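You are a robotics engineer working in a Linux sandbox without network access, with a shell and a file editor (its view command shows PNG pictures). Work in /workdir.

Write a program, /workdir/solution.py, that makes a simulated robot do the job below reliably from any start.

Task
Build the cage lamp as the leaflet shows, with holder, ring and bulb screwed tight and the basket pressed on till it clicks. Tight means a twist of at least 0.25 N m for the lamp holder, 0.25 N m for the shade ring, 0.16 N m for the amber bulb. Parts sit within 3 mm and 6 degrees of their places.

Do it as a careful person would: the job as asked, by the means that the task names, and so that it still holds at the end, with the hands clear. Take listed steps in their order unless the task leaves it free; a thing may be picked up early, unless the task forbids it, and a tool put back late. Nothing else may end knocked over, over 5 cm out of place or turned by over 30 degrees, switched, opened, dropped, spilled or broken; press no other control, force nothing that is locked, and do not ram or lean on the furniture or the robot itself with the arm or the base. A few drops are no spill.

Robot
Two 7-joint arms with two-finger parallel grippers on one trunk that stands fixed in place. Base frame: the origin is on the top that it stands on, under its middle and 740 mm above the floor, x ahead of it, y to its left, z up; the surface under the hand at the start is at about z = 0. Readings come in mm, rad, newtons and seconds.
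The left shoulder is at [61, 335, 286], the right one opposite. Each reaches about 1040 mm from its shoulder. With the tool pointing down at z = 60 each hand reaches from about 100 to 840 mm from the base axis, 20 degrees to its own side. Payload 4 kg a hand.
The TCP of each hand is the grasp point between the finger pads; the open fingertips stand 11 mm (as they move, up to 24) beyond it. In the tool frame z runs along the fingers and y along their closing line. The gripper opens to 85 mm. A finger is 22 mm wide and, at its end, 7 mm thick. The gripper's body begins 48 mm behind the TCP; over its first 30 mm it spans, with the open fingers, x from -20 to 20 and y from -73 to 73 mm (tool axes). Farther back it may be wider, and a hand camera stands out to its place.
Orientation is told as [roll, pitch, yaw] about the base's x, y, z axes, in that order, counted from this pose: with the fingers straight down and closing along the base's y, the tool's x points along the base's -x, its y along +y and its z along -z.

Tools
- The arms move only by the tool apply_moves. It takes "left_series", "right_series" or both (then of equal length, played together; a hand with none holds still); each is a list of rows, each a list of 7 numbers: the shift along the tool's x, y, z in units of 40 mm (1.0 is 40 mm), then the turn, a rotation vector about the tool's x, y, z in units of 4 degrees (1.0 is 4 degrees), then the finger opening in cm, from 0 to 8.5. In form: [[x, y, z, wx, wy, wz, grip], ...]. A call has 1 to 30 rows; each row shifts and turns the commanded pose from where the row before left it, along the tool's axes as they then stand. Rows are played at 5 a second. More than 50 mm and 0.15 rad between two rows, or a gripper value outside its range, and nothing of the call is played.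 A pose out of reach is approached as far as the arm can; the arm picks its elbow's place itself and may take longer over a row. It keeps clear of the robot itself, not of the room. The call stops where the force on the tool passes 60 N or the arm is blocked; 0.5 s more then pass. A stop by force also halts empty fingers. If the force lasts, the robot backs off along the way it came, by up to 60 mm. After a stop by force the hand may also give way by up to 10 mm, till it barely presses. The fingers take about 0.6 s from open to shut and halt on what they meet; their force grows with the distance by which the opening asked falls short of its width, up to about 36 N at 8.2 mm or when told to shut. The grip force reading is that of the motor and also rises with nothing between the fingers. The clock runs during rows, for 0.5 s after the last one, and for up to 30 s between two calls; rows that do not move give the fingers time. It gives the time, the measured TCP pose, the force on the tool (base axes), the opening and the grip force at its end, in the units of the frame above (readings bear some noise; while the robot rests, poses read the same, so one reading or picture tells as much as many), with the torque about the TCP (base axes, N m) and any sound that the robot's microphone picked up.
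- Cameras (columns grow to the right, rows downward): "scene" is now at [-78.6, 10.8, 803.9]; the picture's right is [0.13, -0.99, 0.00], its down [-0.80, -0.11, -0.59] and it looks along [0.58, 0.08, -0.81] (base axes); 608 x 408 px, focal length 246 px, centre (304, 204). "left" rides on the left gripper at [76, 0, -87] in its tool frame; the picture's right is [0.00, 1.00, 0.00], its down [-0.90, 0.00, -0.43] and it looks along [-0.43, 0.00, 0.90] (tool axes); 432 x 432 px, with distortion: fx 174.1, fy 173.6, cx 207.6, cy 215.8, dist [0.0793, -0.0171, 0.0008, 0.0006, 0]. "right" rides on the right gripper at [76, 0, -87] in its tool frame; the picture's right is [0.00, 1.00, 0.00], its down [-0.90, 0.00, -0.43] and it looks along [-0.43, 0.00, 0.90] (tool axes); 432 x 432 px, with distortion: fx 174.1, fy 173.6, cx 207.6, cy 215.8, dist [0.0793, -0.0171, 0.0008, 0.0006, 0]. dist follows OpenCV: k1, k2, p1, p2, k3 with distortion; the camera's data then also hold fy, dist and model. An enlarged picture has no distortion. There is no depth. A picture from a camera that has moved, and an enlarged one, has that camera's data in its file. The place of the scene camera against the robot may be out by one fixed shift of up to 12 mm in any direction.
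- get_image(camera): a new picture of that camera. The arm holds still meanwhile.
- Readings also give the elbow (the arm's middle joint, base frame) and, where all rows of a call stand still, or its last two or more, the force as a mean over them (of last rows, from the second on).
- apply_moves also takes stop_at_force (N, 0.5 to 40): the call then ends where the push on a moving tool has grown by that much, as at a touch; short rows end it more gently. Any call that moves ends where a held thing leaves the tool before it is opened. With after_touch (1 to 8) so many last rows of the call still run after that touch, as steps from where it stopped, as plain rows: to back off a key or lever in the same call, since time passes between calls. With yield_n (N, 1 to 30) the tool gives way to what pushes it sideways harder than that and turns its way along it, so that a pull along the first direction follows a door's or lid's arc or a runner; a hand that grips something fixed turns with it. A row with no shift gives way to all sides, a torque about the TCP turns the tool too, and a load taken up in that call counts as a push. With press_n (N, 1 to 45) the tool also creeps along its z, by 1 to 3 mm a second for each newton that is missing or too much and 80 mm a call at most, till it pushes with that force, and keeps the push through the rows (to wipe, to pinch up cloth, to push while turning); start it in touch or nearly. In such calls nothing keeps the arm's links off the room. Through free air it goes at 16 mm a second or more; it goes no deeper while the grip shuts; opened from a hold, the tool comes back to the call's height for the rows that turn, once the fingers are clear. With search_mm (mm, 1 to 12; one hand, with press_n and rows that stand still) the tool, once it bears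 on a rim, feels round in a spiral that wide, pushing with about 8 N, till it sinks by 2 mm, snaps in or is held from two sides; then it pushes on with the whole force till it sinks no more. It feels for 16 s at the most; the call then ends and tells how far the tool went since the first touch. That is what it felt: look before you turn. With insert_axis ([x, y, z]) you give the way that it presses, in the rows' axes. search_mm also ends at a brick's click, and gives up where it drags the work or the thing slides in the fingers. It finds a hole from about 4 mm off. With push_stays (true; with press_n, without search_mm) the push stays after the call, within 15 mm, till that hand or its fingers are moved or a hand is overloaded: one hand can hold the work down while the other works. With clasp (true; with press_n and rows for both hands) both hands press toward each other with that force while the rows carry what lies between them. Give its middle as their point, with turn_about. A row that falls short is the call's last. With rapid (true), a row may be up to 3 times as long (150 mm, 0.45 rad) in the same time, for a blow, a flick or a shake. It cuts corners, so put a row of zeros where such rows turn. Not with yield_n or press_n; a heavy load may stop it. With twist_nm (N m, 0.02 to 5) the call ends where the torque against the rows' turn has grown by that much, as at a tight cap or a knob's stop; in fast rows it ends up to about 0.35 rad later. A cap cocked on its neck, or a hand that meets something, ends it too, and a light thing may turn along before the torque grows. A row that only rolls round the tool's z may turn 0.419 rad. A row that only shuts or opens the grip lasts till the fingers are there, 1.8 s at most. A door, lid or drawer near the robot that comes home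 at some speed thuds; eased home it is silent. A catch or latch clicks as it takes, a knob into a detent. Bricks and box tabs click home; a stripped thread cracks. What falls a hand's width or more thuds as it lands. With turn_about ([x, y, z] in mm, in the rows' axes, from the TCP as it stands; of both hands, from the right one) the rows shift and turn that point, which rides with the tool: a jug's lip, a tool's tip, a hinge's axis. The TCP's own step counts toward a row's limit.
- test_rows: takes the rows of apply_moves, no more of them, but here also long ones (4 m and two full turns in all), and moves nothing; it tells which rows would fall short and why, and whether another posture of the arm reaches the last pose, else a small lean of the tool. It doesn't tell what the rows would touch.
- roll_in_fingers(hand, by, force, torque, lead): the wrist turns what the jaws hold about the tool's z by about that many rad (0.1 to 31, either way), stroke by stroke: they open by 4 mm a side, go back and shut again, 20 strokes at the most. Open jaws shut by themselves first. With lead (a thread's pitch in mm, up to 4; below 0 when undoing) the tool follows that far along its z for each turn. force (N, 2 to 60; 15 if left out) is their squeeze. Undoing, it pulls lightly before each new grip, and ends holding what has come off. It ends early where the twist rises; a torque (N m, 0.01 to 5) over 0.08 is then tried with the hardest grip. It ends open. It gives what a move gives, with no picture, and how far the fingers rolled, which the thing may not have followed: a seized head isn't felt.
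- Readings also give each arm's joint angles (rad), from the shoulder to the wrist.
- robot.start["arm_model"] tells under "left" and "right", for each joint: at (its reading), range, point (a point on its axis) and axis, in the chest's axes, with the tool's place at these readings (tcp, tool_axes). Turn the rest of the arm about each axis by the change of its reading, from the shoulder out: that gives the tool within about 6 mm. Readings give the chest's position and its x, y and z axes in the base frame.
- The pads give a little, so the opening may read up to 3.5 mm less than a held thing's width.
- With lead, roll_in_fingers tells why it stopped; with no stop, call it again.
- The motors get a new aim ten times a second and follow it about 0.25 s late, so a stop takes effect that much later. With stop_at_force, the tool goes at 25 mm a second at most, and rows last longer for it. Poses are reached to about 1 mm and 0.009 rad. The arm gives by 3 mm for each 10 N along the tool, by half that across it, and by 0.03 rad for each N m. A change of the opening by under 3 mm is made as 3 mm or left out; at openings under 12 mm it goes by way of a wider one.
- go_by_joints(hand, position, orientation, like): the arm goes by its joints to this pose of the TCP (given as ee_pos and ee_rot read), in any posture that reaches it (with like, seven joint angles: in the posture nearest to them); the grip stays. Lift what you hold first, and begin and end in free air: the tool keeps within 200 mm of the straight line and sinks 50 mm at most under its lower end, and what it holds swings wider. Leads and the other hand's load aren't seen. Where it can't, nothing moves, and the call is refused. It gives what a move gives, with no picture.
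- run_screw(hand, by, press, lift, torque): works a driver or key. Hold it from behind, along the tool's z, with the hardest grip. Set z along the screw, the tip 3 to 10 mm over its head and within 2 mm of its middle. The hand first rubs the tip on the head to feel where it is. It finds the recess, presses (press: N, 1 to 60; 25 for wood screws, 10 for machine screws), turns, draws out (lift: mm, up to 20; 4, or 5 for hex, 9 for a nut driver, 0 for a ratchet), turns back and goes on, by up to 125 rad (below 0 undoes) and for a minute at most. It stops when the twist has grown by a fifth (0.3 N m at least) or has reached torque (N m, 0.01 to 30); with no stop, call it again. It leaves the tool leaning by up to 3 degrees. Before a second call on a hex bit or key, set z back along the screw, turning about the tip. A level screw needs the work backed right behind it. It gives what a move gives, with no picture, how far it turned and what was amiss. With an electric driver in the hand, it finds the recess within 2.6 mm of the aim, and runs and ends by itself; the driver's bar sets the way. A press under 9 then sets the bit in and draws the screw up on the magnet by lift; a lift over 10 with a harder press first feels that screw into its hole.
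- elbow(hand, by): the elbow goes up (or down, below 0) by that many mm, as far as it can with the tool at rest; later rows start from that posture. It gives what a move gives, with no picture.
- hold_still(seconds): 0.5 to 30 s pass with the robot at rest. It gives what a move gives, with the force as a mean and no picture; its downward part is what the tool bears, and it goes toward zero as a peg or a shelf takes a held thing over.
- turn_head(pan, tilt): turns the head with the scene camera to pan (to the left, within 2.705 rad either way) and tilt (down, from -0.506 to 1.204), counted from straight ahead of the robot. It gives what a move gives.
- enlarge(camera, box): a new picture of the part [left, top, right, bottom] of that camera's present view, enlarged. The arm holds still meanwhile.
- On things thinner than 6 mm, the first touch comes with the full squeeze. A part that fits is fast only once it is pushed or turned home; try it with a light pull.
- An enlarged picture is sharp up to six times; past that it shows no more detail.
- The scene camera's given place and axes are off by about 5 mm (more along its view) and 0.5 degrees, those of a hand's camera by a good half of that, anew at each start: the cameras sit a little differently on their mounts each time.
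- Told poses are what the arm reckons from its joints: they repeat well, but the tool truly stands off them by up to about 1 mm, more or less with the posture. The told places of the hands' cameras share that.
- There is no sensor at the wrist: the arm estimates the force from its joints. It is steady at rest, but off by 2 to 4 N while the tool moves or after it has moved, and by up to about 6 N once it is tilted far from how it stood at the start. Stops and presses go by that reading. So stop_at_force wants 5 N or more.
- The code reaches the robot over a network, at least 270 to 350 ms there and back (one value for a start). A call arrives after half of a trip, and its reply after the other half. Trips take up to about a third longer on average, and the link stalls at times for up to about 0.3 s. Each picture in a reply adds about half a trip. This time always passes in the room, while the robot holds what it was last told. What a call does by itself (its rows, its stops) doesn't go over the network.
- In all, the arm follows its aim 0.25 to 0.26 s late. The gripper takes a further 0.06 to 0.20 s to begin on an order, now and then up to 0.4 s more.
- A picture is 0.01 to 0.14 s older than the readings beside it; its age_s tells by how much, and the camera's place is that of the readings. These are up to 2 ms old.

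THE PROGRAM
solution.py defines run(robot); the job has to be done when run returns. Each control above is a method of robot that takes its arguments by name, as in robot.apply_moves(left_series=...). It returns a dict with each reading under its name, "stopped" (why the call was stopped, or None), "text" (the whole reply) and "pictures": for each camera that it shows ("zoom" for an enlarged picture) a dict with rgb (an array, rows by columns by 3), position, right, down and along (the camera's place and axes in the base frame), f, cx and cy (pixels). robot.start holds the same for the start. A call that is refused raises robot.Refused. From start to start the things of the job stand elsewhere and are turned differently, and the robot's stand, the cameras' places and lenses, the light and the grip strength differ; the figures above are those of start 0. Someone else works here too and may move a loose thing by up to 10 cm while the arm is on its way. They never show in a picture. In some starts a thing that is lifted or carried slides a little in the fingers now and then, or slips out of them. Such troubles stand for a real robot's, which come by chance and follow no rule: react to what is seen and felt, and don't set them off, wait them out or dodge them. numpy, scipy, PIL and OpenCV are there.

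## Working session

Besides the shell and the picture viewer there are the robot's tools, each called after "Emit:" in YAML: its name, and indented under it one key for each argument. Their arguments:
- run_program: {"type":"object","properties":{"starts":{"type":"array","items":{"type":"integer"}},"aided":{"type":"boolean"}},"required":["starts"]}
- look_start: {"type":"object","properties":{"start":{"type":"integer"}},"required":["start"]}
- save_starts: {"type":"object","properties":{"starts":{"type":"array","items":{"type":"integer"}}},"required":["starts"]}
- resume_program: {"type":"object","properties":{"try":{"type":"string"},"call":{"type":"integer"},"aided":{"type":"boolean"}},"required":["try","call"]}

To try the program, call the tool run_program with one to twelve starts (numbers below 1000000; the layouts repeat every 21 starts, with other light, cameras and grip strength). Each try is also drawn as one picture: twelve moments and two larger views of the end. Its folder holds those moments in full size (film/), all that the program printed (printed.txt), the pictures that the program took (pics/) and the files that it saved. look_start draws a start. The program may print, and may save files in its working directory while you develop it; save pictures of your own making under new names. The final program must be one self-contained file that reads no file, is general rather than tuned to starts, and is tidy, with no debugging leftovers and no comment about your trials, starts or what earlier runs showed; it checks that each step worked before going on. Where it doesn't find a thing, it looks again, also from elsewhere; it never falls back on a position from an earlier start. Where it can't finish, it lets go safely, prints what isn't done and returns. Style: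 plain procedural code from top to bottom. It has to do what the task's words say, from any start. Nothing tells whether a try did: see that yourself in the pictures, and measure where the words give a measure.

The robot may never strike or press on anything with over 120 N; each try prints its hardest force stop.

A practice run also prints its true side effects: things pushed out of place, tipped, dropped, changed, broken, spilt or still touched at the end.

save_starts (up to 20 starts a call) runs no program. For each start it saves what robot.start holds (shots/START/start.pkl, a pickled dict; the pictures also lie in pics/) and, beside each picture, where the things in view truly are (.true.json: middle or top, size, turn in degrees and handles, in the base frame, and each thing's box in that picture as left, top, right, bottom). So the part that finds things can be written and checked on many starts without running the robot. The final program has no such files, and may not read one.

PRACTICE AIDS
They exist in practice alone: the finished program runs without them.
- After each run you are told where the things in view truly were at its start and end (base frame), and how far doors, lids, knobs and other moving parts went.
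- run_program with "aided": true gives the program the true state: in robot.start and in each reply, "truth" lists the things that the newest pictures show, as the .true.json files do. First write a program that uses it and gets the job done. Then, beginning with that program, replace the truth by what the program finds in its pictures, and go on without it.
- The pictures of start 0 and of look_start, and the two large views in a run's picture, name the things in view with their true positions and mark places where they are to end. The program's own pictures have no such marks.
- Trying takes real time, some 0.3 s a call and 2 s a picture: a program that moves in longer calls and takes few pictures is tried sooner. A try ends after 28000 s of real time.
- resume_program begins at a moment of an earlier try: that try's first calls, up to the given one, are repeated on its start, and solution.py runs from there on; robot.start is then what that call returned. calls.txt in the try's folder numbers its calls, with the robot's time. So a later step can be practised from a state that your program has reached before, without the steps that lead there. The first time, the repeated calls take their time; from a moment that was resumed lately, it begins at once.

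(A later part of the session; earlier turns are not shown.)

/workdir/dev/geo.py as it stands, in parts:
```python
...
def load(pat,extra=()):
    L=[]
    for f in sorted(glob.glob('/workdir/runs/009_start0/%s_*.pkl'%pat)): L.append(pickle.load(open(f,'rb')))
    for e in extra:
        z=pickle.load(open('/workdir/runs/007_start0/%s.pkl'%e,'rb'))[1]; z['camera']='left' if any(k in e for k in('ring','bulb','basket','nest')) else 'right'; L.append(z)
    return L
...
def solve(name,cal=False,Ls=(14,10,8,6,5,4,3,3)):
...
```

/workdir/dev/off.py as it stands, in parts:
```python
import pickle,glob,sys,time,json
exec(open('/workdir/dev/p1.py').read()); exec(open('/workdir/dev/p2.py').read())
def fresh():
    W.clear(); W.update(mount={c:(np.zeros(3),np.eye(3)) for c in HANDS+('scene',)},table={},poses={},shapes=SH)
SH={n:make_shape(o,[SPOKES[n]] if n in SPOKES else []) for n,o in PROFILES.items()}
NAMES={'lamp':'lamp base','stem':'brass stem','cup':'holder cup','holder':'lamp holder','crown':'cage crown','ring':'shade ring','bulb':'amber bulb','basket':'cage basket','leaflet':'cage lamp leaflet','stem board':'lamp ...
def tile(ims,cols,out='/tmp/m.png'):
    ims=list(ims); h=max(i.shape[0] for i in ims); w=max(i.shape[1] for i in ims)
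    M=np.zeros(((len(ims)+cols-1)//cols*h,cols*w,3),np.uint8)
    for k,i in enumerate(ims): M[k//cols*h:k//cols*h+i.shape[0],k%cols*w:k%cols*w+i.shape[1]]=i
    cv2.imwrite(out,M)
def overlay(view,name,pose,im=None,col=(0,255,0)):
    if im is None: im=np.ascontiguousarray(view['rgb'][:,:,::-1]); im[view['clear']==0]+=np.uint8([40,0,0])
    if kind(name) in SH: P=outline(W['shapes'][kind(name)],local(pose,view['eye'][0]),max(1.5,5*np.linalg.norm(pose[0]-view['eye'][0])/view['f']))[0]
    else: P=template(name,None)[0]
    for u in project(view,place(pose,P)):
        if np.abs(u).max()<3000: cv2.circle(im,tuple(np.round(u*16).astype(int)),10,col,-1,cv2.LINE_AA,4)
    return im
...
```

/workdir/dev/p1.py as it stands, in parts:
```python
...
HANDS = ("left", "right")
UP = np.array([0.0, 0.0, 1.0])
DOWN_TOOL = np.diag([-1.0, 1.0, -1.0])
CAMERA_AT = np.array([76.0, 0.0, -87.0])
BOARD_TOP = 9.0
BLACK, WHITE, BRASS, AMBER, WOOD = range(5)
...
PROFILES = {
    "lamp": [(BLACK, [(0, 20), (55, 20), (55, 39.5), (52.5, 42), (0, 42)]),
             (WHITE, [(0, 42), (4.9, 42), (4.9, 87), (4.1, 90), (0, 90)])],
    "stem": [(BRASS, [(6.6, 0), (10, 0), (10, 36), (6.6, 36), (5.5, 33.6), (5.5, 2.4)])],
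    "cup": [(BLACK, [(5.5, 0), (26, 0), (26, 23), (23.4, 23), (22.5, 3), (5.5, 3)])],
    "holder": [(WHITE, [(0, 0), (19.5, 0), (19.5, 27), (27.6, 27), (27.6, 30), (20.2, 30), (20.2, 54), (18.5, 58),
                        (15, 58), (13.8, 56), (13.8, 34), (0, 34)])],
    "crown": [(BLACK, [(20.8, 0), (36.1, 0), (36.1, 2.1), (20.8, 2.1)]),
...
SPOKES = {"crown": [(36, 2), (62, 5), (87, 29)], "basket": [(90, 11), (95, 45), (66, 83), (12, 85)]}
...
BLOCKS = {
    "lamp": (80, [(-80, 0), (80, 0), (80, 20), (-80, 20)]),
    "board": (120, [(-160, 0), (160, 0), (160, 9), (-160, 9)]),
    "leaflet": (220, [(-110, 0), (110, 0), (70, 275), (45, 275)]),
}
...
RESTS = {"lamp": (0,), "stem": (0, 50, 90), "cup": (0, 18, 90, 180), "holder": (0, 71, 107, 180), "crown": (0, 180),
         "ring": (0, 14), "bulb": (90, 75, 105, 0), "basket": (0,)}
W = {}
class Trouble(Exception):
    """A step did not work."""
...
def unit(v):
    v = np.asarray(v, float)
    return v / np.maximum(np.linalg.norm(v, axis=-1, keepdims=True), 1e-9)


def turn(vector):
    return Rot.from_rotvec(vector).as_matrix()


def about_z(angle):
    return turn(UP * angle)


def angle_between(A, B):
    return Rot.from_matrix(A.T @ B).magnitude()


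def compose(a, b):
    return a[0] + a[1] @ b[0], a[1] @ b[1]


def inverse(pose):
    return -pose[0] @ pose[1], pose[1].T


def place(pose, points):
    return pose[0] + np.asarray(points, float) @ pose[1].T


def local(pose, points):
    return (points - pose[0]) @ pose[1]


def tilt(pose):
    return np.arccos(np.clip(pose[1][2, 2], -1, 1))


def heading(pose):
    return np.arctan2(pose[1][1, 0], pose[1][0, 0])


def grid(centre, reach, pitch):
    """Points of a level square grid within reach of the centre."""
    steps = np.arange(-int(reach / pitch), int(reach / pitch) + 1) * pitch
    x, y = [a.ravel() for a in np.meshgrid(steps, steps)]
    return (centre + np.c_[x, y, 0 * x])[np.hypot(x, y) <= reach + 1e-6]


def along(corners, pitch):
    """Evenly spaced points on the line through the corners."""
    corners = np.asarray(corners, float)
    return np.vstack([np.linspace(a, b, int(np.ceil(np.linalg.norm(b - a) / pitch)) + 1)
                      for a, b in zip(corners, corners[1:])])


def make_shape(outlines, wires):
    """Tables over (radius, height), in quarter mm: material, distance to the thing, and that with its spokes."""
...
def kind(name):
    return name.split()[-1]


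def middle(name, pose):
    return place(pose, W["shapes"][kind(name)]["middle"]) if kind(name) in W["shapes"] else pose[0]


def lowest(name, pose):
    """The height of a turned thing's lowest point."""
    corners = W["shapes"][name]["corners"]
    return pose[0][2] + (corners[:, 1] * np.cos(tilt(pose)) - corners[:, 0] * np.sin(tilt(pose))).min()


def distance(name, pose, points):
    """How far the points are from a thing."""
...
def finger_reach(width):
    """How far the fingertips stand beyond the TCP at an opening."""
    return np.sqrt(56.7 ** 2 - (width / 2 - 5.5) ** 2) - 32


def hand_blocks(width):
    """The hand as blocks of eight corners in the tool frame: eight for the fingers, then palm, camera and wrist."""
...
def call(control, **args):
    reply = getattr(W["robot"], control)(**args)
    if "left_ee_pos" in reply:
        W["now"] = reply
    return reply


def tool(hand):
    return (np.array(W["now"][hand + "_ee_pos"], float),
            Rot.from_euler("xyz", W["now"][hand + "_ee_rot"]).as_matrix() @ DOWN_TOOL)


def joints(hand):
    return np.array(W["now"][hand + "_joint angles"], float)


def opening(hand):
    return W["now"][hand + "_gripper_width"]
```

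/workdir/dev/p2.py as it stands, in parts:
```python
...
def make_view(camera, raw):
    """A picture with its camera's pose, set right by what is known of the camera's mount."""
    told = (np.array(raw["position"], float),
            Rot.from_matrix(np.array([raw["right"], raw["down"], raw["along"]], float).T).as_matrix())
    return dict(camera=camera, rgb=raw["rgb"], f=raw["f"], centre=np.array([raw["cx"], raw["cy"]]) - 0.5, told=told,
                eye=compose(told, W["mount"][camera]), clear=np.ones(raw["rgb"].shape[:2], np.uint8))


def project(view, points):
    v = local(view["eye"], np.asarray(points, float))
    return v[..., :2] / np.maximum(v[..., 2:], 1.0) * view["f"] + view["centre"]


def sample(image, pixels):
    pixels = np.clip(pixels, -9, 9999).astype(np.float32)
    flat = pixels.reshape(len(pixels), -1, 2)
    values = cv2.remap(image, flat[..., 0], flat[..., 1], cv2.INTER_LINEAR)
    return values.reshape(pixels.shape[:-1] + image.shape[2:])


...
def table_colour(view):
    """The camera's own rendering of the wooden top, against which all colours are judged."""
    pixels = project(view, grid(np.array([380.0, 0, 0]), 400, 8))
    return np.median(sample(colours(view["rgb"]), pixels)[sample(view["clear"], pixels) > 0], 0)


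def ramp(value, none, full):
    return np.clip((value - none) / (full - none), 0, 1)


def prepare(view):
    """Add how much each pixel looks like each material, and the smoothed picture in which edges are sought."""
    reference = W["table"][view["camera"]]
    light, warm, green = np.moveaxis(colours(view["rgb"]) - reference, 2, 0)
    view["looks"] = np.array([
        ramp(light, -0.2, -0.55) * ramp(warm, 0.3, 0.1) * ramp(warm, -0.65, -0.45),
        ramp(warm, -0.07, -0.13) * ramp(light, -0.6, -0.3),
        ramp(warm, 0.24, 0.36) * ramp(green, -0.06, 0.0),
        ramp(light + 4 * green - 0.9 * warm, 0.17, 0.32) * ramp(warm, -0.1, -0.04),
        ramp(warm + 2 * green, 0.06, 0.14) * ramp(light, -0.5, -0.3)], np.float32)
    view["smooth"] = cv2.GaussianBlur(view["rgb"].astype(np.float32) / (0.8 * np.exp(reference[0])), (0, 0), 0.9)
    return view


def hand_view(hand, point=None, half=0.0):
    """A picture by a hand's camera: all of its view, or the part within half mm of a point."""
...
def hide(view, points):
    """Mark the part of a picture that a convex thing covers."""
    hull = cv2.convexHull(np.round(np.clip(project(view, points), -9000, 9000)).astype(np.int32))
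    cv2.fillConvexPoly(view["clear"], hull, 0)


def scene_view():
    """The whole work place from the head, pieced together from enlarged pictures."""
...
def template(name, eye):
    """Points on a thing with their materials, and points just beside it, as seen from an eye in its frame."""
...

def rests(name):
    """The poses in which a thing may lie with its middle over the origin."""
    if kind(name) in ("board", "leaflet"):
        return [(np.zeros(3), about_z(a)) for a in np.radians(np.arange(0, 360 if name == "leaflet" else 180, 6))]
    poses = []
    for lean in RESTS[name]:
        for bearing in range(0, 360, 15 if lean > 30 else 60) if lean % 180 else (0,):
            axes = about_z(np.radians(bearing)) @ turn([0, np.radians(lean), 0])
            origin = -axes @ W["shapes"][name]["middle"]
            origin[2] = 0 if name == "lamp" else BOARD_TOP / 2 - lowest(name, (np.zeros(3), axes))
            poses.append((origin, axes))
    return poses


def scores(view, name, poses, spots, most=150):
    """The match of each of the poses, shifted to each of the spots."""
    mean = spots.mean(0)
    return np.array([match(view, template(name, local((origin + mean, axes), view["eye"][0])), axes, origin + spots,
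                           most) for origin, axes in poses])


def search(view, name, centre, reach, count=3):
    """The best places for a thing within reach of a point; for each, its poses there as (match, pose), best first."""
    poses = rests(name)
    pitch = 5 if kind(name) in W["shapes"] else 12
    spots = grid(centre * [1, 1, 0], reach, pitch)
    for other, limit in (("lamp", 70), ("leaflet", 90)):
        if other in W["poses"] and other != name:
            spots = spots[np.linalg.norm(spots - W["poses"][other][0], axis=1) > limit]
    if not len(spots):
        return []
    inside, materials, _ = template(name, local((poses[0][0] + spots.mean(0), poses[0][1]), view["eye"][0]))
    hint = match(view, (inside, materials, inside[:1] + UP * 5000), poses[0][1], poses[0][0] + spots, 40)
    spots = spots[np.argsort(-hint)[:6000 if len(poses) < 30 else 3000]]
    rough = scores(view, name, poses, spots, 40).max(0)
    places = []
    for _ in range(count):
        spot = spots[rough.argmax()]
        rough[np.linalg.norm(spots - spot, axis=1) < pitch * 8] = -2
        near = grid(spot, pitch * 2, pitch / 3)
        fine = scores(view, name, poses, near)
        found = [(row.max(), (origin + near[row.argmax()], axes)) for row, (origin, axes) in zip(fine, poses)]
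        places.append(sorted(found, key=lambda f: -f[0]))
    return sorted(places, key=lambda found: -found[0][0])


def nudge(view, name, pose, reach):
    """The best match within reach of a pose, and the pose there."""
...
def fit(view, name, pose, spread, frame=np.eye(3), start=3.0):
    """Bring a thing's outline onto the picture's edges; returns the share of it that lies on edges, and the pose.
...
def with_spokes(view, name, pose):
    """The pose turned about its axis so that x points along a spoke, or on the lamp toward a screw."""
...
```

View /tmp/m.png

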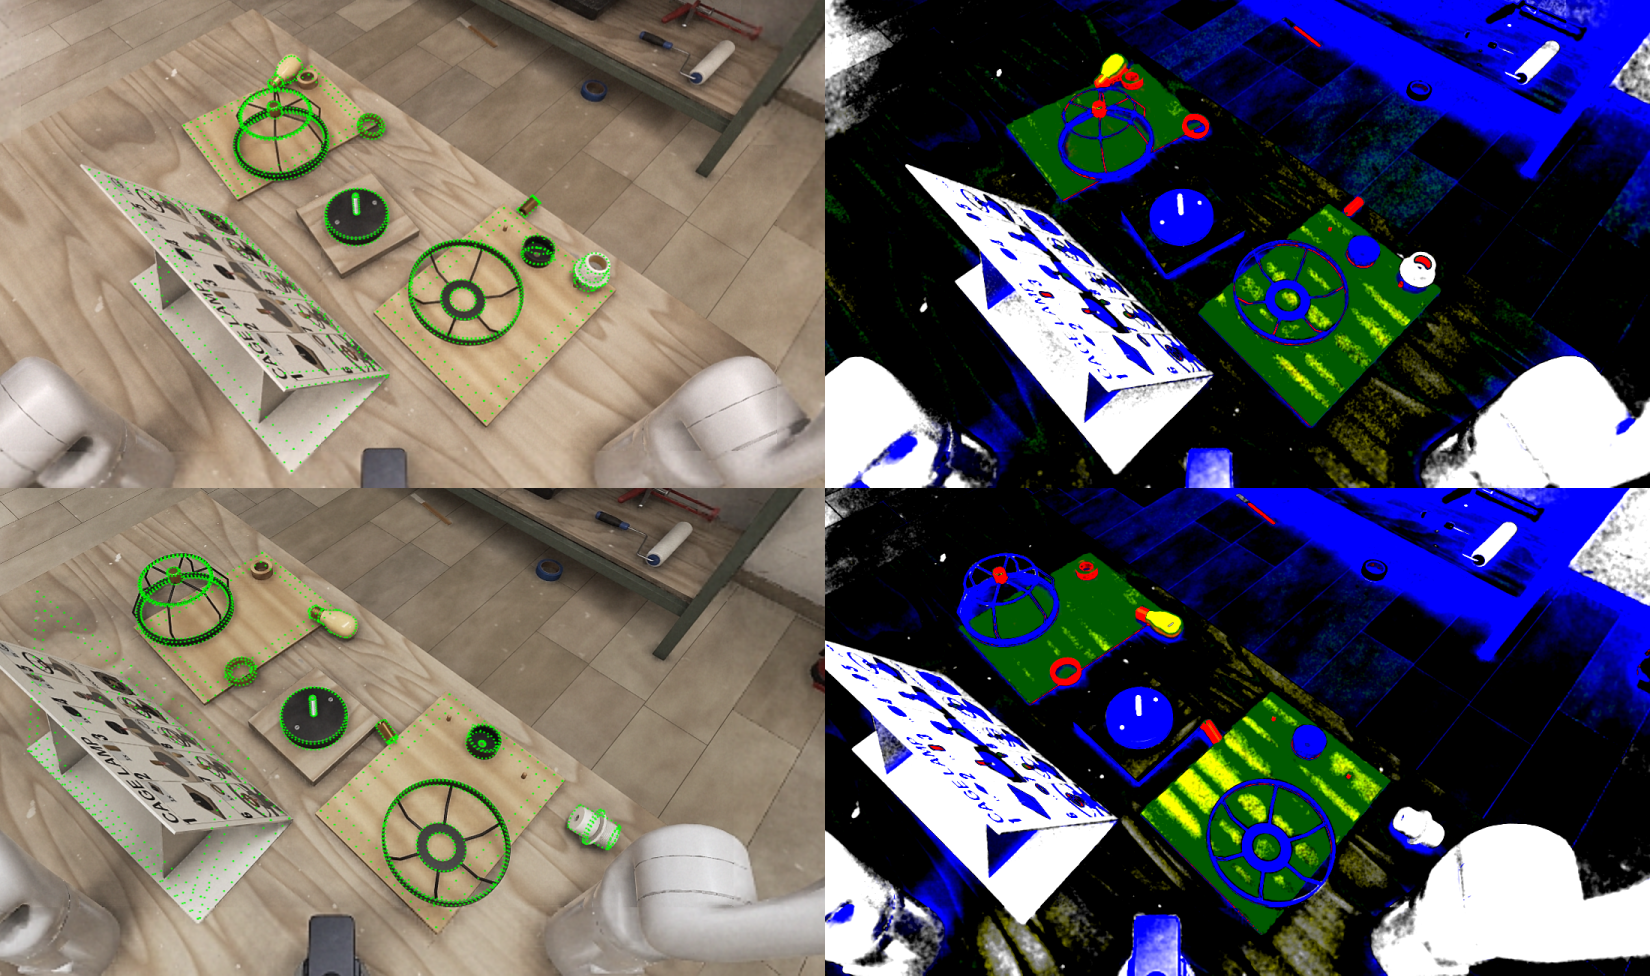

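```bash
cd /workdir && cat > /tmp/v.py <<'E'
exec(open('/workdir/dev/off.py').read())
fresh(); FIX=pickle.load(open('/tmp/fix.pkl','rb')); print(FIX)
for h in HANDS: W['mount'][h]=(FIX[h][:3],turn(FIX[h][3:]))
S=pickle.load(open('shots/0/start.pkl','rb'))
for h in HANDS: W['table'][h]=table_colour(make_view(h,S['pictures'][h]))
C={'holder':(644,-328,38),'cup':(630,-211,21),'stem':(647,-128,27),'ring':(635,251,16),'bulb':(622,317,32),'crown':(461,-259,30),'basket':(450,303,61),'lamp':(460,22,45)}
ims=[]
for n in C:
    for f in sorted(glob.glob('runs/009_start0/%s_*.pkl'%(n if n!='lamp' else 'base')))[:5]:
        z=pickle.load(open(f,'rb')); v=prepare(make_view(z['camera'],z)); t=time.time()
        F=search(v,n,np.array(C[n],float)+[4,-3,0],15,1)[0]
        res=[]; seen=[]
        for s,p in F:
            if any(p[1][:,2]@q>np.cos(.4) for q in seen): continue
            seen.append(p[1][:,2])
            sh,q=fit(v,n,p,[5,5,5,.2,.2,0]); m=scores(v,n,[q],np.zeros((1,3)))[0,0]; res.append((sh+m,sh,m,s,q))
            if len(res)>=6: break
        res.sort(key=lambda r:-r[0]); q=res[0][4]
        print(f[16:],(middle(n,q)-C[n]).round(1),'low %.1f'%lowest(n,q),' | '.join('%.2f+%.2f(%.2f) t%.0f'%(r[1],r[2],r[3],np.degrees(tilt(r[4]))) for r in res[:3]),'%.1fs'%(time.time()-t), '%.0f'%(np.degrees(heading(with_spokes(v,n,q)))%(180 if n=='lamp' else 60)) if n in('lamp','crown','basket') else '')
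        if n in('holder','basket'): ims.append(overlay(v,n,q))
tile(ims[:8],4)
E
python3 /tmp/v.py
```

```text
{'left': array([-1.91075676e+00, -2.27333303e+00, -2.48183016e+00, -8.37223438e-03,
       -2.13936807e-03,  2.73045626e-03]), 'right': array([-2.75513029e+00, -3.41113162e+00,  9.56056545e-01, -7.19275724e-03,
        3.02940857e-03,  5.83762544e-03])}
holder_-90_40.pkl [ 0.6 -1.3 -2.1] low 6.6 0.70+0.58(0.60) t1 | 0.66+0.61(0.63) t178 | 0.36+0.62(0.66) t71 0.5s 
holder_0_50.pkl [ 2.6  0.2 -1.9] low 6.8 0.70+0.48(0.50) t1 | 0.64+0.49(0.49) t179 | 0.39+0.51(0.48) t107 0.5s 
holder_90_55.pkl [ 0.   2.4 -1.6] low 7.1 0.70+0.55(0.58) t1 | 0.63+0.54(0.56) t179 | 0.35+0.46(0.50) t70 0.5s 
cup_-90_40.pkl [ 0.1 -2.9 -5.2] low 3.8 0.58+0.87(0.87) t179 | 0.54+0.87(0.89) t3 | 0.31+0.82(0.78) t86 0.3s 
stem_-90_40.pkl [ 0.4 -0.7 -1. ] low 7.9 0.89+0.86(0.87) t0 | 0.44+0.85(0.83) t45 | 0.40+0.83(0.89) t92 0.3s 
ring_90_35.pkl [-0.4  0.  -0.7] low 8.6 0.91+0.99(0.99) t0 0.1s 
bulb_-90_50.pkl [-2.3  5.1  4.3] low 5.1 0.54+0.25(0.31) t107 | 0.50+0.23(0.21) t86 | 0.23+0.10(0.18) t104 0.9s 
bulb_90_35.pkl [-0.3  1.2 -3.5] low 6.7 0.66+0.36(0.33) t84 | 0.60+0.41(0.44) t102 | 0.22+0.12(0.14) t104 0.8s 
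crown_-170_20.pkl [ 0.5 -0.2  0.4] low 8.6 0.86+0.82(0.72) t1 | 0.24+0.25(0.24) t179 0.3s 24
crown_-90_45.pkl [ 0.7 -0.4  0.4] low 8.8 0.73+0.86(0.74) t0 | 0.24+0.01(-0.01) t179 0.3s 24
crown_0_5.pkl [0.1 0.8 0.4] low 8.4 0.96+0.77(0.67) t1 | 0.34+0.30(0.31) t180 0.2s 24
crown_90_60.pkl [-0.2  0.6  0.6] low 8.8 0.73+0.90(0.82) t1 | 0.26+-0.02(0.01) t179 0.3s 24
basket_-30_55.pkl [ 4.2 -0.8 -3.4] low 4.1 0.49+0.67(0.74) t1 0.3s 29
basket_-90_65.pkl [ 0.1 -5.8 -4.9] low 3.7 0.51+0.63(0.62) t0 0.2s 29
basket_0_5.pkl [0.2 0.9 0.1] low 8.0 0.71+0.67(0.72) t1 0.2s 28
basket_90_30.pkl [-0.1  0.6  1.1] low 9.8 0.69+0.93(0.83) t0 0.2s 28
base_-170_20.pkl [ 3.2  1.3 16. ] low 24.4 0.64+0.39(0.37) t2 0.1s 116
base_-90_35.pkl [-0.5 -1.4  8.3] low 17.9 0.80+0.65(0.71) t0 0.1s 115
base_-90_60.pkl [-0.3 -3.2  9.1] low 18.2 0.67+0.90(0.93) t1 0.1s 85
base_0_5.pkl [-0.1  0.5  7. ] low 16.7 0.85+0.62(0.63) t0 0.1s 117
base_90_35.pkl [-0.6  1.4  7.5] low 15.8 0.72+0.89(0.94) t2 0.1s 115
```

View /tmp/m.png

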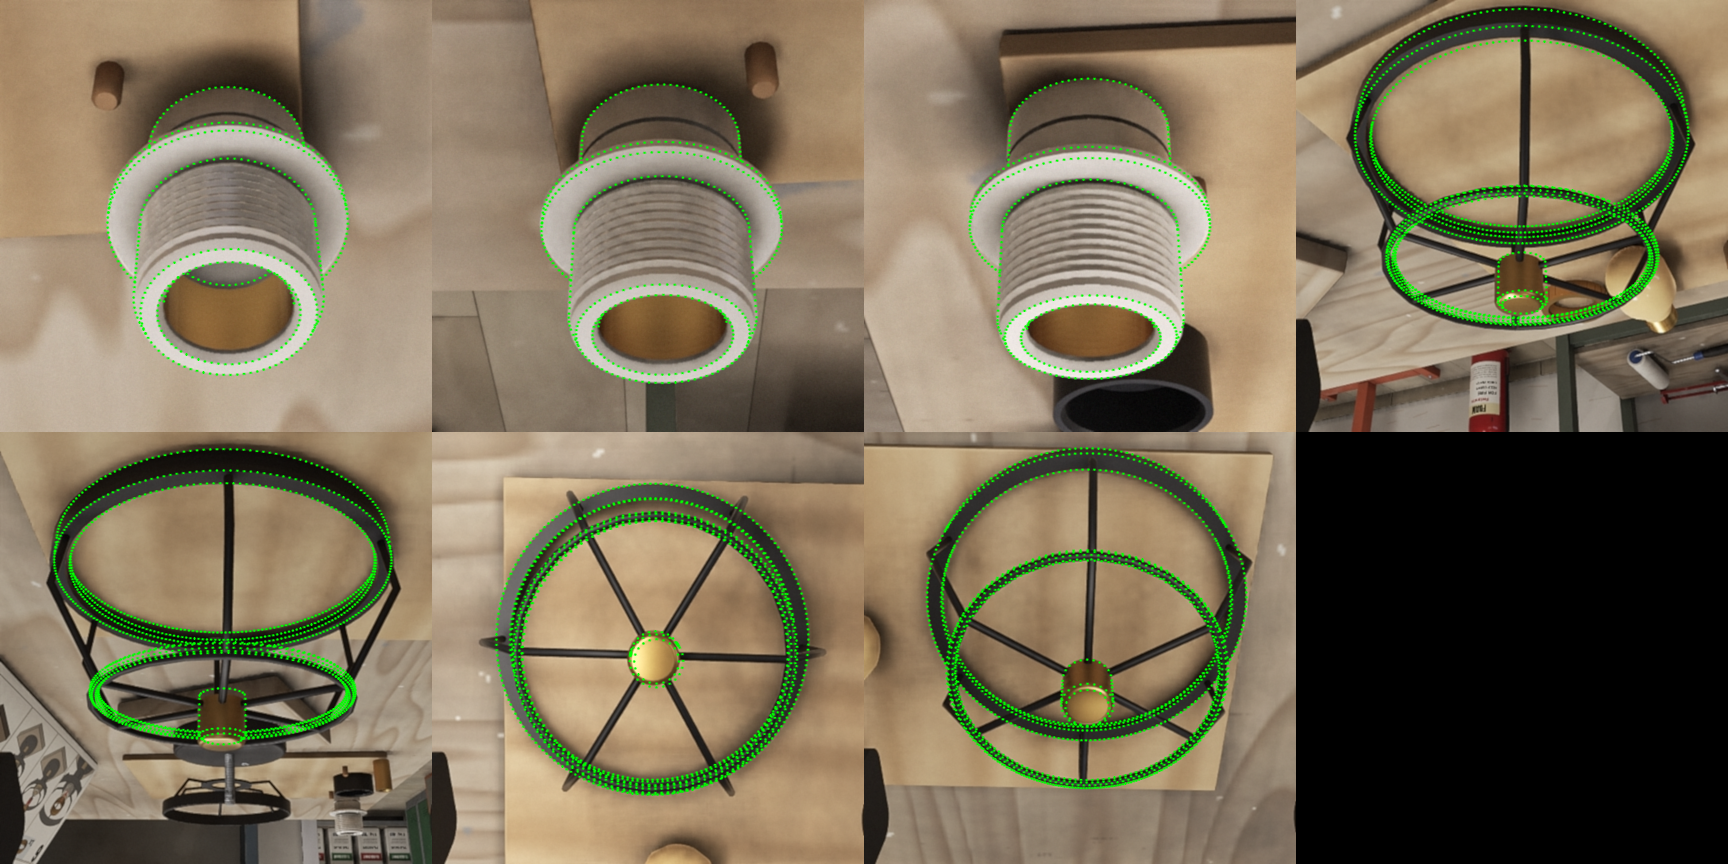

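```bash
cd /workdir && python3 - <<'E'
import re
s=open('dev/p1.py').read()
s=s.replace('''    "holder": [(WHITE, [(0, 0), (19.5, 0), (19.5, 27), (27.6, 27), (27.6, 30), (20.2, 30), (20.2, 54), (18.5, 58),
                        (15, 58), (13.8, 56), (13.8, 34), (0, 34)])],''','''    "holder": [(WHITE, [(5, 0), (19.5, 0), (19.5, 25.2), (27.6, 25.2), (27.6, 27.3), (20.2, 27.3), (20.2, 52.2),
                        (18.5, 56.4), (15, 56.4), (13.8, 54), (13.8, 32.6), (0, 32.6), (0, 10), (5, 10)]),
               (BRASS, [(13.2, 33), (14.6, 33), (14.6, 53), (13.2, 53)])],''')
s=s.replace('''W = {}
''','''# How a part is held: its width there, the spot (y, z) between the pads, and how far the fingertips may go past it.
GRIPS = {"stem": (20, (0, 24), (11, 6, 1)), "cup": (52, (0, 14), (11, 7, 3)), "holder": (40, (0, 46), (11, 6, 1)),
         "crown": (3, (87.5, 38), (10, 6)), "ring": (54, (0, 9), (7, 4.5, 2)), "bulb": (45, (0, 69), (11, 6, 1)),
         "basket": (24, (0, 99), (8, 5))}
# The parts in the leaflet's order: the height of the underside where each comes to rest when put on, and at the end.
STEPS = {"stem": (42, 42), "cup": (78, 78), "holder": (86, 82), "crown": (112, 112), "ring": (122, 114.3),
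         "bulb": (125, 116), "basket": (149.5, 148)}
# The threads: pitch, the twist in N m to which they are tightened, and the height of the fingertips on the part.
THREADS = {"holder": (1.0, 0.4, 36), "ring": (2.4, 0.4, 6), "bulb": (3.6, 0.26, 60)}

W = {}
''')
open('dev/p1.py','w').write(s)
s=open('dev/p2.py').read()
s=s.replace("ramp(light + 4 * green - 0.9 * warm, 0.17, 0.32)","ramp(light + 4 * green - 0.9 * warm, 0.22, 0.38)")
s=s.replace('''def rests(name):
    """The poses in which a thing may lie with its middle over the origin."""
    if kind(name) in ("board", "leaflet"):
        return [(np.zeros(3), about_z(a)) for a in np.radians(np.arange(0, 360 if name == "leaflet" else 180, 6))]
''','''def rests(name):
    """The poses in which a thing may lie with its middle over the origin; the leaflet and boards face the robot."""
    if kind(name) in ("board", "leaflet"):
        return [(np.zeros(3), about_z(a)) for a in np.radians(np.arange(6, 180, 6))]
''')
s=s.replace('''    poses = rests(name)
    pitch = 5''','''    view, poses = without_others(view, name), rests(name)
    pitch = 5''')
s=s.replace('''def search(view, name, centre''','''def rim_points(name, pose, loops=None):
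    """Points on the circles of a turned thing."""
    corners = W["shapes"][kind(name)]["corners"] if loops is None else loops
    a = np.radians(np.arange(0, 360, 20))
    return place(pose, np.vstack([np.c_[r * np.cos(a), r * np.sin(a), z + 0 * a] for r, z in corners]))


def without_others(view, name):
    """The picture with the other known things marked, so that none of them is taken for this one."""
    view = dict(view, clear=view["clear"].copy())
    for other, pose in W["poses"].items():
        if other != name and kind(other) in W["shapes"] and kind(other) != "peg":
            for loop in W["shapes"][kind(other)]["loops"]:
                if loop[:, 0].max() < 60:
                    hide(view, rim_points(other, pose, loop))
    return view


def search(view, name, centre''')
s=s.replace('''        found = [(row.max(), (origin + near[row.argmax()], axes)) for row, (origin, axes) in zip(fine, poses)]
''','''        found = [(row.max() - oddness(name, (origin, axes)), (origin + near[row.argmax()], axes))
                 for row, (origin, axes) in zip(fine, poses)]
''')
s=s.replace('''def scores(view''','''def oddness(name, pose):
    """How much better than a usual pose this one has to match before it is believed."""
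    if name == "bulb" or tilt(pose) < 0.1:
        return 0.0
    return 0.12 if tilt(pose) > (1.0 if name == "cup" else 2.5) and name != "stem" else 0.02


def scores(view''')
s+='''def levelled(pose):
    """The same pose of a turned thing, with its y level."""
    axis = pose[1][:, 2]
    return pose[0], about_z(np.arctan2(axis[1], axis[0])) @ turn([0, tilt(pose), 0])


def measure(view, name, centre):
    """The quality and pose of a loose part that a close picture shows near a point."""
    places = search(view, name, centre, 12, 1)
    results, tried = [(0.0, None)], []
    for _, pose in places[0] if places else ():
        if len(tried) < 7 and all(pose[1][:, 2] @ axis < 0.96 for axis in tried):
            tried.append(pose[1][:, 2])
            share, pose = fit(view, name, pose, [5, 5, 5, 0.2, 0.2, 0], start=4)
            colour = scores(view, name, [pose], np.zeros((1, 3)))[0, 0]
            results.append((share + 0.5 * colour - oddness(name, pose), pose))
    quality, pose = max(results, key=lambda result: result[0])
    if pose is None:
        return quality, pose
    if name in ("stem", "ring") and tilt(pose) > np.pi / 2:
        pose = flipped(name, pose)
    if tilt(pose) < 0.06 and lowest(name, pose) < 15:
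        standing = [fit(view, name, upright(view, name, pose, level), [3, 3, 0, 0, 0, 0], start=1.5)
                    for level in (0, BOARD_TOP)]
        share, stands = max(standing, key=lambda result: result[0])
        if share > 0.9 * fit(view, name, pose, np.zeros(6), start=0)[0]:
            pose = stands
    pose = levelled(pose) if tilt(pose) > 1e-3 else (pose[0], np.eye(3))
    return quality, with_spokes(view, name, pose) if name in SPOKES else pose


def flipped(name, pose):
    """The pose of a part that is alike at both ends, taken from its other end."""
    return place(pose, 2 * W["shapes"][name]["middle"]), pose[1] * [1, -1, -1]


def upright(view, name, pose, level):
    """The pose in which a part that stands on a level looks most as it does in this one."""
    eye, centre, rise = view["eye"][0], middle(name, pose), W["shapes"][name]["middle"]
    return eye + (centre - eye) * (level + rise[2] - eye[2]) / (centre[2] - eye[2]) - rise, np.eye(3)


'''
open('dev/p2.py','w').write(s)
E
cat > dev/p3.py <<'E'
# ---------------------------------------------------------------- planning

def chain(hand, q):
    """For each posture: the joints' places and axes, and the tool's place and axes."""
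    arm, q = W["arm"][hand], np.atleast_2d(q)
    R, t = np.tile(np.eye(3), (len(q), 1, 1)), np.tile(arm["chest"], (len(q), 1))
    points, axes = np.zeros((2, len(q), 7, 3))
    for j in range(7):
        points[:, j], axes[:, j] = R @ arm["point"][j] + t, R @ arm["axis"][j]
        R = R @ turn(np.outer(q[:, j] - arm["at"][j], arm["axis"][j]))
        t = points[:, j] - R @ arm["point"][j]
    return points, axes, R @ arm["tcp"] + t, R @ arm["tool_axes"].T


def postures(hand, positions, frames):
    """Elbow-up postures for tool poses, and by how many mm each of them misses."""
    low, high = W["arm"][hand]["range"].T + np.array([[0.1, 0.1, 0.1, 0.2, 0.1, 0.06, 0.0]]) * [[1], [-0.4]]
    q = np.tile([0, 0.6, 0, 1.4, 0, 1.2, 0], (len(positions), 1))
    for _ in range(30):
        points, axes, p, R = chain(hand, q)
        error = np.hstack([(positions - p) / 300, frames[:, :, 2] - R[:, :, 2]])
        slopes = np.concatenate([np.cross(axes, p[:, None] - points) / 300, np.cross(axes, R[:, None, :, 2])], 2)
        slopes[:, 6] = 0
        miss = np.linalg.norm(error, axis=1, keepdims=True)
        damped = slopes.transpose(0, 2, 1) @ slopes + 2e-3 * np.eye(6)
        step = slopes @ np.linalg.solve(damped, (error * np.minimum(1, 0.4 / (miss + 1e-9)))[..., None])
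        q = np.clip(q + step[..., 0], low, high)
    x, wanted = R[:, :, 0], frames[:, :, 0]
    q[:, 6] = np.arctan2((np.cross(x, wanted) * axes[:, 6]).sum(1), (x * wanted).sum(1))
    return q, 300 * miss[:, 0]


def hand_points(width):
    """Points on the hand's surface in the tool frame, closest together at the fingertips."""
    points = []
    for i, block in enumerate(hand_blocks(width)):
        pitch = (6, 9, 14, 22)[i % 4] if i < 8 else 28
        shares = [np.linspace(0, 1, int(np.ceil(np.linalg.norm(block[k] - block[0]) / pitch)) + 1) for k in (4, 2, 1)]
        cube = np.stack(np.meshgrid(*shares), -1).reshape(-1, 3)
        cube = cube[(cube % 1 == 0).any(1)]
        points.append(np.einsum("na,nb,nc,abcd->nd", *[np.c_[1 - s, s] for s in cube.T], block.reshape(2, 2, 2, 3)))
    return np.vstack(points)


def gaps(points, skip=(), floor_bonus=0.0):
    """How far points are from the top and from all things, 40 mm at the most.

    The top and the boards count as floor_bonus lower, for fingertips that are meant to come close to them.
    """
    flat = points.reshape(-1, 3)
    gap = np.minimum(flat[:, 2] + floor_bonus, 40)
    for name, pose in W["poses"].items():
        if name not in skip:
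            size = W["shapes"][kind(name)]["size"] + 40 if kind(name) not in BLOCKS else 400
            top = {"board": 50, "leaflet": 320}.get(kind(name), middle(name, pose)[2] + min(size, 170))
            near = np.flatnonzero(flat[:, 2] < top)
            near = near[np.abs(flat[near, :2] - middle(name, pose)[:2]).max(1) < size]
            raised = flat[near] + UP * (floor_bonus if kind(name) == "board" else 0)
            gap[near] = np.minimum(gap[near], distance(name, pose, raised))
    return gap.reshape(points.shape[:-1])


def hand_gaps(positions, frames, points, skip=(), floor_bonus=0.0):
    """For each tool pose, the least gap of the points that ride with the tool."""
    return np.concatenate([np.zeros(0)] + [
        gaps(positions[i:i + 300, None] + points @ frames[i:i + 300].transpose(0, 2, 1), skip, floor_bonus).min(1)
        for i in range(0, len(positions), 300)])


def arm_points(hand, q):
    """Points along the middle of the upper arm, forearm and hand."""
    points, _, p, R = chain(hand, q)
    corners = np.stack([points[:, 1], points[:, 3], points[:, 5], p - 60 * R[:, :, 2]], 1)
    shares = np.linspace(0.15, 1, 6)[:, None, None, None]
    return (corners[:, :-1] * (1 - shares) + corners[:, 1:] * shares).transpose(1, 2, 0, 3).reshape(len(p), -1, 3)


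def arm_gaps(hand, q):
    """For each posture, how far the arm stays from the things, the other arm, the head's post and its own shoulder."""
    own = arm_points(hand, q)
    other = arm_points(HANDS[hand == "left"], joints(HANDS[hand == "left"]))[0]
    apart = np.linalg.norm(own[:, :, None] - other, axis=3).min((1, 2)) - 170
    post = np.linalg.norm(own[:, :, :2] + [30, 0], axis=2).min(1) - 170
    shoulder = np.linalg.norm(own[:, 11:, :2] - W["arm"][hand]["point"][1, :2], axis=2).min(1) - 135
    things = np.min([gaps(own[:, :12] + 48 * side).min(1) for side in np.r_[np.eye(3), -np.eye(3)]], 0) - 10
    return np.min([apart, post, shoulder, things], 0)


def holds(name):
    """The ways to hold a part: the hand's lean from the part's axis in degrees, a cost, and the part's pose in it."""
    width, (y, z), depths = GRIPS[name]
    ways = []
    for lean in range(0, 136, 15):
        for side in (1, -1) if lean else (1,):
            axes = turn([0, side * np.radians(lean), 0]) * [1, -1, -1]
            for offset in {y, -y}:
                for rank, depth in enumerate(depths):
                    held = UP * (finger_reach(width) - depth) - axes @ [0, offset, z], axes
                    if distance(name, held, hand_points(width + 8)).min() > 1.5:
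                        ways.append((lean, rank + (0.5 if side < 0 else 0), held))
    return ways


def turns(name, pose):
    """A pose turned about its own axis in all the ways that come to the same."""
    poses = [(pose[0], pose[1] @ about_z(a)) for a in np.radians(np.arange(0, 360, 60 if name in SPOKES else 15))]
    return poses + [flipped(name, p) for p in poses if name in ("stem", "ring") and tilt(pose) > 0.6]


def rate(hands, name, helds, targets, back=90.0):
    """Rate having the part at each target, held in each way by each hand, with fingers that open there.

    Returns (cost, hand, index of the way, tool pose, opening) for those that the arm reaches freely, cheapest first.
    """
    width = GRIPS[name][0]
    pairs = [(i, compose(target, inverse(held))) for i, held in enumerate(helds) for target in targets]
    pairs = [pair for pair in pairs if pair[1][1][2, 2] < 0.1]
    if not pairs:
        return []
    ways, p, R = (np.array(column) for column in zip(*[(i, *pose) for i, pose in pairs]))
    keep = hand_gaps(p, R, hand_points(width), [name]) > 0.7
    ways, p, R = ways[keep], p[keep], R[keep]
    room, openings = np.full(len(p), -1.0), np.zeros(len(p))
    for play in (5, 10):
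        points = hand_points(width + 2 * play)
        gap = np.min([hand_gaps(p + shift, R, points, [name], 6) for shift in (0, -30 * R[:, :, 2], 30 * UP)], 0)
        gap = np.minimum(gap, play * 0.9) * (hand_gaps(p, R, points, [name]) > 0.5)
        openings[gap > room], room = width + 2 * play, np.maximum(gap, room)
    keep = room > 1
    keep[keep] = hand_gaps(p[keep] - back * R[keep, :, 2], R[keep], hand_points(width + 20), [name]) > 8
    ways, p, R, room, openings = ways[keep], p[keep], R[keep], room[keep], openings[keep]
    rated = []
    for hand in hands if len(p) else ():
        q, miss = postures(hand, np.vstack([p, p - back * R[:, :, 2], p + 60 * UP]), np.vstack([R, R, R]))
        good = ((miss < 1) & (np.abs(q[:, 6]) < 2.85) & (arm_gaps(hand, q) > 0)).reshape(3, -1).all(0)
        q = q.reshape(3, -1, 7)
        good &= np.ptp(q, axis=0).max(1) < 0.9
        cost = (6 / room + 0.3 * np.abs(q[1] - joints(hand)).max(1) + 1.5 * (1 + R[:, 2, 2]) + 6 * R[:, 2, 1] ** 2
                + 3 * ramp(q[:, :, 3].min(0), 0.7, 0.2) + 3 * ramp(np.abs(q[:, :, 5]).max(0), 1.75, 2.05)
                + 2 * ramp(np.abs(q[:, :, 5]).min(0), 0.3, 0.0) + ramp(np.abs(q[0, :, 6]), 2.4, 2.85))
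        rated += [(cost[i], hand, ways[i], (p[i], R[i]), openings[i]) for i in np.flatnonzero(good)]
    return sorted(rated, key=lambda option: option[0])


def on_lamp(height):
    origin, axes = W["poses"]["lamp"]
    return origin + UP * height, axes


def may_go_on(name, lean):
    """Whether a part that is held with this lean, in degrees, can be put on the lamp."""
    return lean <= (92 if name == "bulb" else 5)


def plan_take(name, shunned):
    """The best way to take a part: one that can put it on, else one that can stand it up, else any.

    Returns the hand, the tool's pose, the opening and the part's pose in the hand; None if there is no way.
    """
    ways = holds(name)
    options = rate(HANDS, name, [way[2] for way in ways], turns(name, W["poses"][name]))
    direct = sorted({option[2] for option in options if may_go_on(name, ways[option[2]][0])})
    later = {}
    for cost, hand, i, _, _ in rate(HANDS, name, [ways[i][2] for i in direct], turns(name, on_lamp(STEPS[name][0]))):
        later.setdefault((hand, direct[i]), cost)
    totals = []
    for cost, hand, i, pose, _ in options:
        lean = ways[i][0]
        cost += later.get((hand, i), 15 + (lean / 25) ** 2 if lean <= 75 and name != "bulb" else 35 + lean / 40)
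        cost += sum(8 for old in shunned if np.linalg.norm(old[0] - pose[0]) < 15 and angle_between(old[1], pose[1]) < 0.4)
        totals.append(cost + ways[i][1] + (0 if hand == W["busy"] else 1.5))
    if not options:
        return None
    _, hand, i, pose, width = options[np.argmin(totals)]
    return hand, pose, width, ways[i][2]


def plan_look(point, away, hands=HANDS):
    """A hand and a free tool pose from which its camera looks at a point from about that far away."""
    frames = np.array([about_z(a) @ turn([0, lean, 0]) @ about_z(b) @ DOWN_TOOL for lean in (0, 0.35, 0.7)
                       for a in np.radians(np.arange(0, 360, 30 if lean else 360))
                       for b in np.radians(np.arange(0, 360, 45))])
    positions = point - frames @ (CAMERA_AT + unit([-0.25, 0, 1]) * away)
    free = hand_gaps(positions, frames, hand_points(85)) > 25
    best = (np.inf, None, None)
    for hand in hands:
        q, miss = postures(hand, positions, frames)
        cost = 0.3 * np.abs(q - joints(hand)).max(1) + 4 * (1 + frames[:, 2, 2]) + (hand != W["busy"])
        cost[~free | (miss > 1) | (np.abs(q[:, 6]) > 2.85) | (arm_gaps(hand, q) < 0)] = np.inf
        if cost.min() < best[0]:
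            best = cost.min(), hand, (positions[cost.argmin()], frames[cost.argmin()])
    return best[1:]


def free_spots(hand, name):
    """Level places with room around them, well on the table and in easy reach of the hand."""
    flats = [(pose, BLOCKS[kind(other)]) for other, pose in W["poses"].items() if kind(other) in BLOCKS]
    corners = [place(pose, (x, y, 0))[:2] for pose, (half, side) in flats for x in (-half, half) for y, _ in side[:2]]
    table = cv2.convexHull(np.float32(corners + [(60, 400), (60, -400)]))
    shoulder, size = W["arm"][hand]["point"][1], W["shapes"][name]["size"]
    spots = grid(np.array([450.0, 0, 0]), 500, 20)
    spots = spots[[cv2.pointPolygonTest(table, tuple(spot[:2]), True) > size + 25 for spot in spots]]
    for other, pose in W["poses"].items():
        if kind(other) == "board":
            edge = (np.abs(local(pose, spots)[:, :2]) - [120, 160]).max(1)
            spots[edge < 0, 2] = BOARD_TOP
            spots = spots[np.abs(edge) > size + 8]
    room = np.min([distance(other, pose, spots + UP * rise) for other, pose in W["poses"].items()
                   for rise in (5, 40, 130) if other != name and kind(other) != "board"], 0) - size
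    worth = np.minimum(room, 110) - 0.3 * np.abs(np.linalg.norm((spots - shoulder)[:, :2], axis=1) - 470)
    worth[room < 20] = -np.inf
    chosen = []
    while len(chosen) < 5 and len(worth) and worth.max() > -np.inf:
        chosen.append(spots[worth.argmax()])
        worth[np.linalg.norm(spots - chosen[-1], axis=1) < 70] = -np.inf
    return chosen


def plan_rest(hand, name, held):
    """The tool's pose and opening with which to set a part down: standing if it can be, else lying."""
    lying = [lean for lean in RESTS[name] if 70 < lean < 110][:2 if name == "holder" else 1]
    for leans in ([0] * (name != "bulb"), lying):
        for spot in free_spots(hand, name):
            targets = []
            for lean in leans:
                for bearing in range(0, 360, 20 if lean else 360):
                    axes = about_z(np.radians(bearing)) @ turn([0, np.radians(lean), 0])
                    origin = spot - axes @ W["shapes"][name]["middle"] * [1, 1, 0]
                    poses = turns(name, (origin - UP * lowest(name, (np.zeros(3), axes)), axes))
                    targets += poses[::12] if lean else poses
            options = rate([hand], name, [held], targets)
            if options:
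                return options[0][3:]
    raise Trouble(f"there is no place to set the {name} down")


def plan_route(hand, pose):
    """Postures through which the arm gets to a tool pose without meeting anything."""
    start, (goal, miss) = joints(hand), postures(hand, pose[0][None], pose[1][None])
    if miss[0] > 2:
        raise Trouble(f"the {hand} hand does not reach that far")
    points, skip = hand_points(max(opening(hand), 10))[::2], []
    if W["held"]:
        points, skip = np.vstack([points, rim_points(*W["held"])]), [W["held"][0]]
    here, goal = tool(hand), goal[0]
    routes = [[goal]]
    for rise in (0, 60, 130, 220, 320):
        height = max(here[0][2], pose[0][2]) + rise
        vias = postures(hand, np.array([[*end[0][:2], height] for end in (here, pose)]), np.array([here[1], pose[1]]))[0]
        vias[:, 6] = start[6], goal[6]
        routes += [[vias[0], goal], [vias[1], goal], [*vias, goal]]
    routes += [[*route[:1], np.r_[W["parked"][hand][:6], (start[6] + goal[6]) / 2], *route[1:]] for route in routes[3::3]]
    for route in routes:
        q = along([start] + route, 0.06)
        _, _, p, R = chain(hand, q)
        gap = np.minimum(hand_gaps(p, R, points, skip), arm_gaps(hand, q) + 15)
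        if gap.min() >= min(15, gap[0] - 1, gap[-1] - 1):
            return route
    raise Trouble(f"the {hand} hand has no free way")


# ---------------------------------------------------------------- moving

def after_move(hand, reply):
    """Note where a stopped move left the hand, and give up what was being done if the part is gone."""
    if reply["stopped"]:
        W["aim"][hand] = tool(hand)
    if W["held"] and hand == W["busy"] and abs(opening(hand) - GRIPS[W["held"][0]][0]) > 6 - 4 * (W["held"][0] == "crown"):
        name, held = W["held"]
        W["held"], W["poses"][name] = None, (place(tool(hand), held[0]) * [1, 1, 0], np.eye(3))
        raise Trouble(f"the {name} slipped out of the fingers")
    return reply


def play(hand, poses, widths=None, **options):
    """Lead the tool through poses, one for each row."""
    rows, before = [], W["aim"][hand]
    for pose, width in zip(poses, widths or [W["grip"][hand]] * len(poses)):
        shift, spin = compose(inverse(before), pose)
        rows.append([*map(float, shift / 40), *map(float, Rot.from_matrix(spin).as_rotvec(degrees=True) / 4),
                     float(width) / 10])
        before, W["grip"][hand] = pose, width
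    W["aim"][hand] = before
    return after_move(hand, call("apply_moves", **{hand + "_series": rows}, **options))


def line(hand, position, axes=None, speed=100.0, **options):
    """Move the tool straight to a pose, easing in and out unless it is to stop at a touch."""
    start, frame = W["aim"][hand]
    spin = np.zeros(3) if axes is None else Rot.from_matrix(frame.T @ axes).as_rotvec()
    count = int(np.clip(np.ceil(5 * max(np.linalg.norm(position - start) / speed, np.linalg.norm(spin) / 0.3)), 1, 30))
    shares = np.arange(1, count + 1) / count
    if not options:
        shares = shares ** 2 * (3 - 2 * shares)
    return play(hand, [(start + (position - start) * s, frame @ turn(spin * s)) for s in shares], **options)


def feel(hand, position, force=7.0):
    """Move slowly toward a position; tells whether something was touched on the way."""
    return bool(line(hand, position, speed=25, stop_at_force=force)["stopped"])


def grip(hand, width):
    if width != W["grip"][hand]:
        play(hand, [W["aim"][hand]], [min(width, 85)])


def swing(hand, q, pose=None, splits=2):
    """Go by the joints to a posture, in shorter legs if the robot refuses the whole."""
    if pose is None:
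        pose = [values[0] for values in chain(hand, q)[2:]]
    try:
        reply = call("go_by_joints", hand=hand, position=pose[0].tolist(), like=q.tolist(),
                     orientation=Rot.from_matrix(pose[1] @ DOWN_TOOL).as_euler("xyz").tolist())
    except W["robot"].Refused as refusal:
        if not splits:
            raise Trouble(f"the {hand} arm refused to move: {refusal}")
        swing(hand, (joints(hand) + q) / 2, None, splits - 1)
        return swing(hand, q, pose, splits - 1)
    W["aim"][hand] = pose
    if after_move(hand, reply)["stopped"]:
        raise Trouble(f"the {hand} arm was stopped on its way")


def travel(hand, pose):
    """Bring a hand to a pose in free air, with the other one out of the way."""
    if W["busy"] not in (None, hand):
        park()
    W["busy"] = hand
    *vias, goal = plan_route(hand, pose)
    for q in vias:
        swing(hand, q)
    swing(hand, goal, pose)


def parking_pose(hand):
    return np.array([300.0, 520.0 if hand == "left" else -520.0, 390.0]), about_z(np.pi) @ DOWN_TOOL


def park():
    """Take the working hand up and aside."""
    if W["busy"]:
        travel(W["busy"], parking_pose(W["busy"]))
        W["busy"] = None


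def back_off(hand, way=60.0):
    """Draw the hand back along its fingers, and take its pose anew now that nothing pushes it."""
    position, axes = W["aim"][hand]
    line(hand, position - way * axes[:, 2], speed=70)
    if np.linalg.norm(tool(hand)[0] - W["aim"][hand][0]) > 2:
        W["aim"][hand] = tool(hand)


E
cat > dev/p4.py <<'E'
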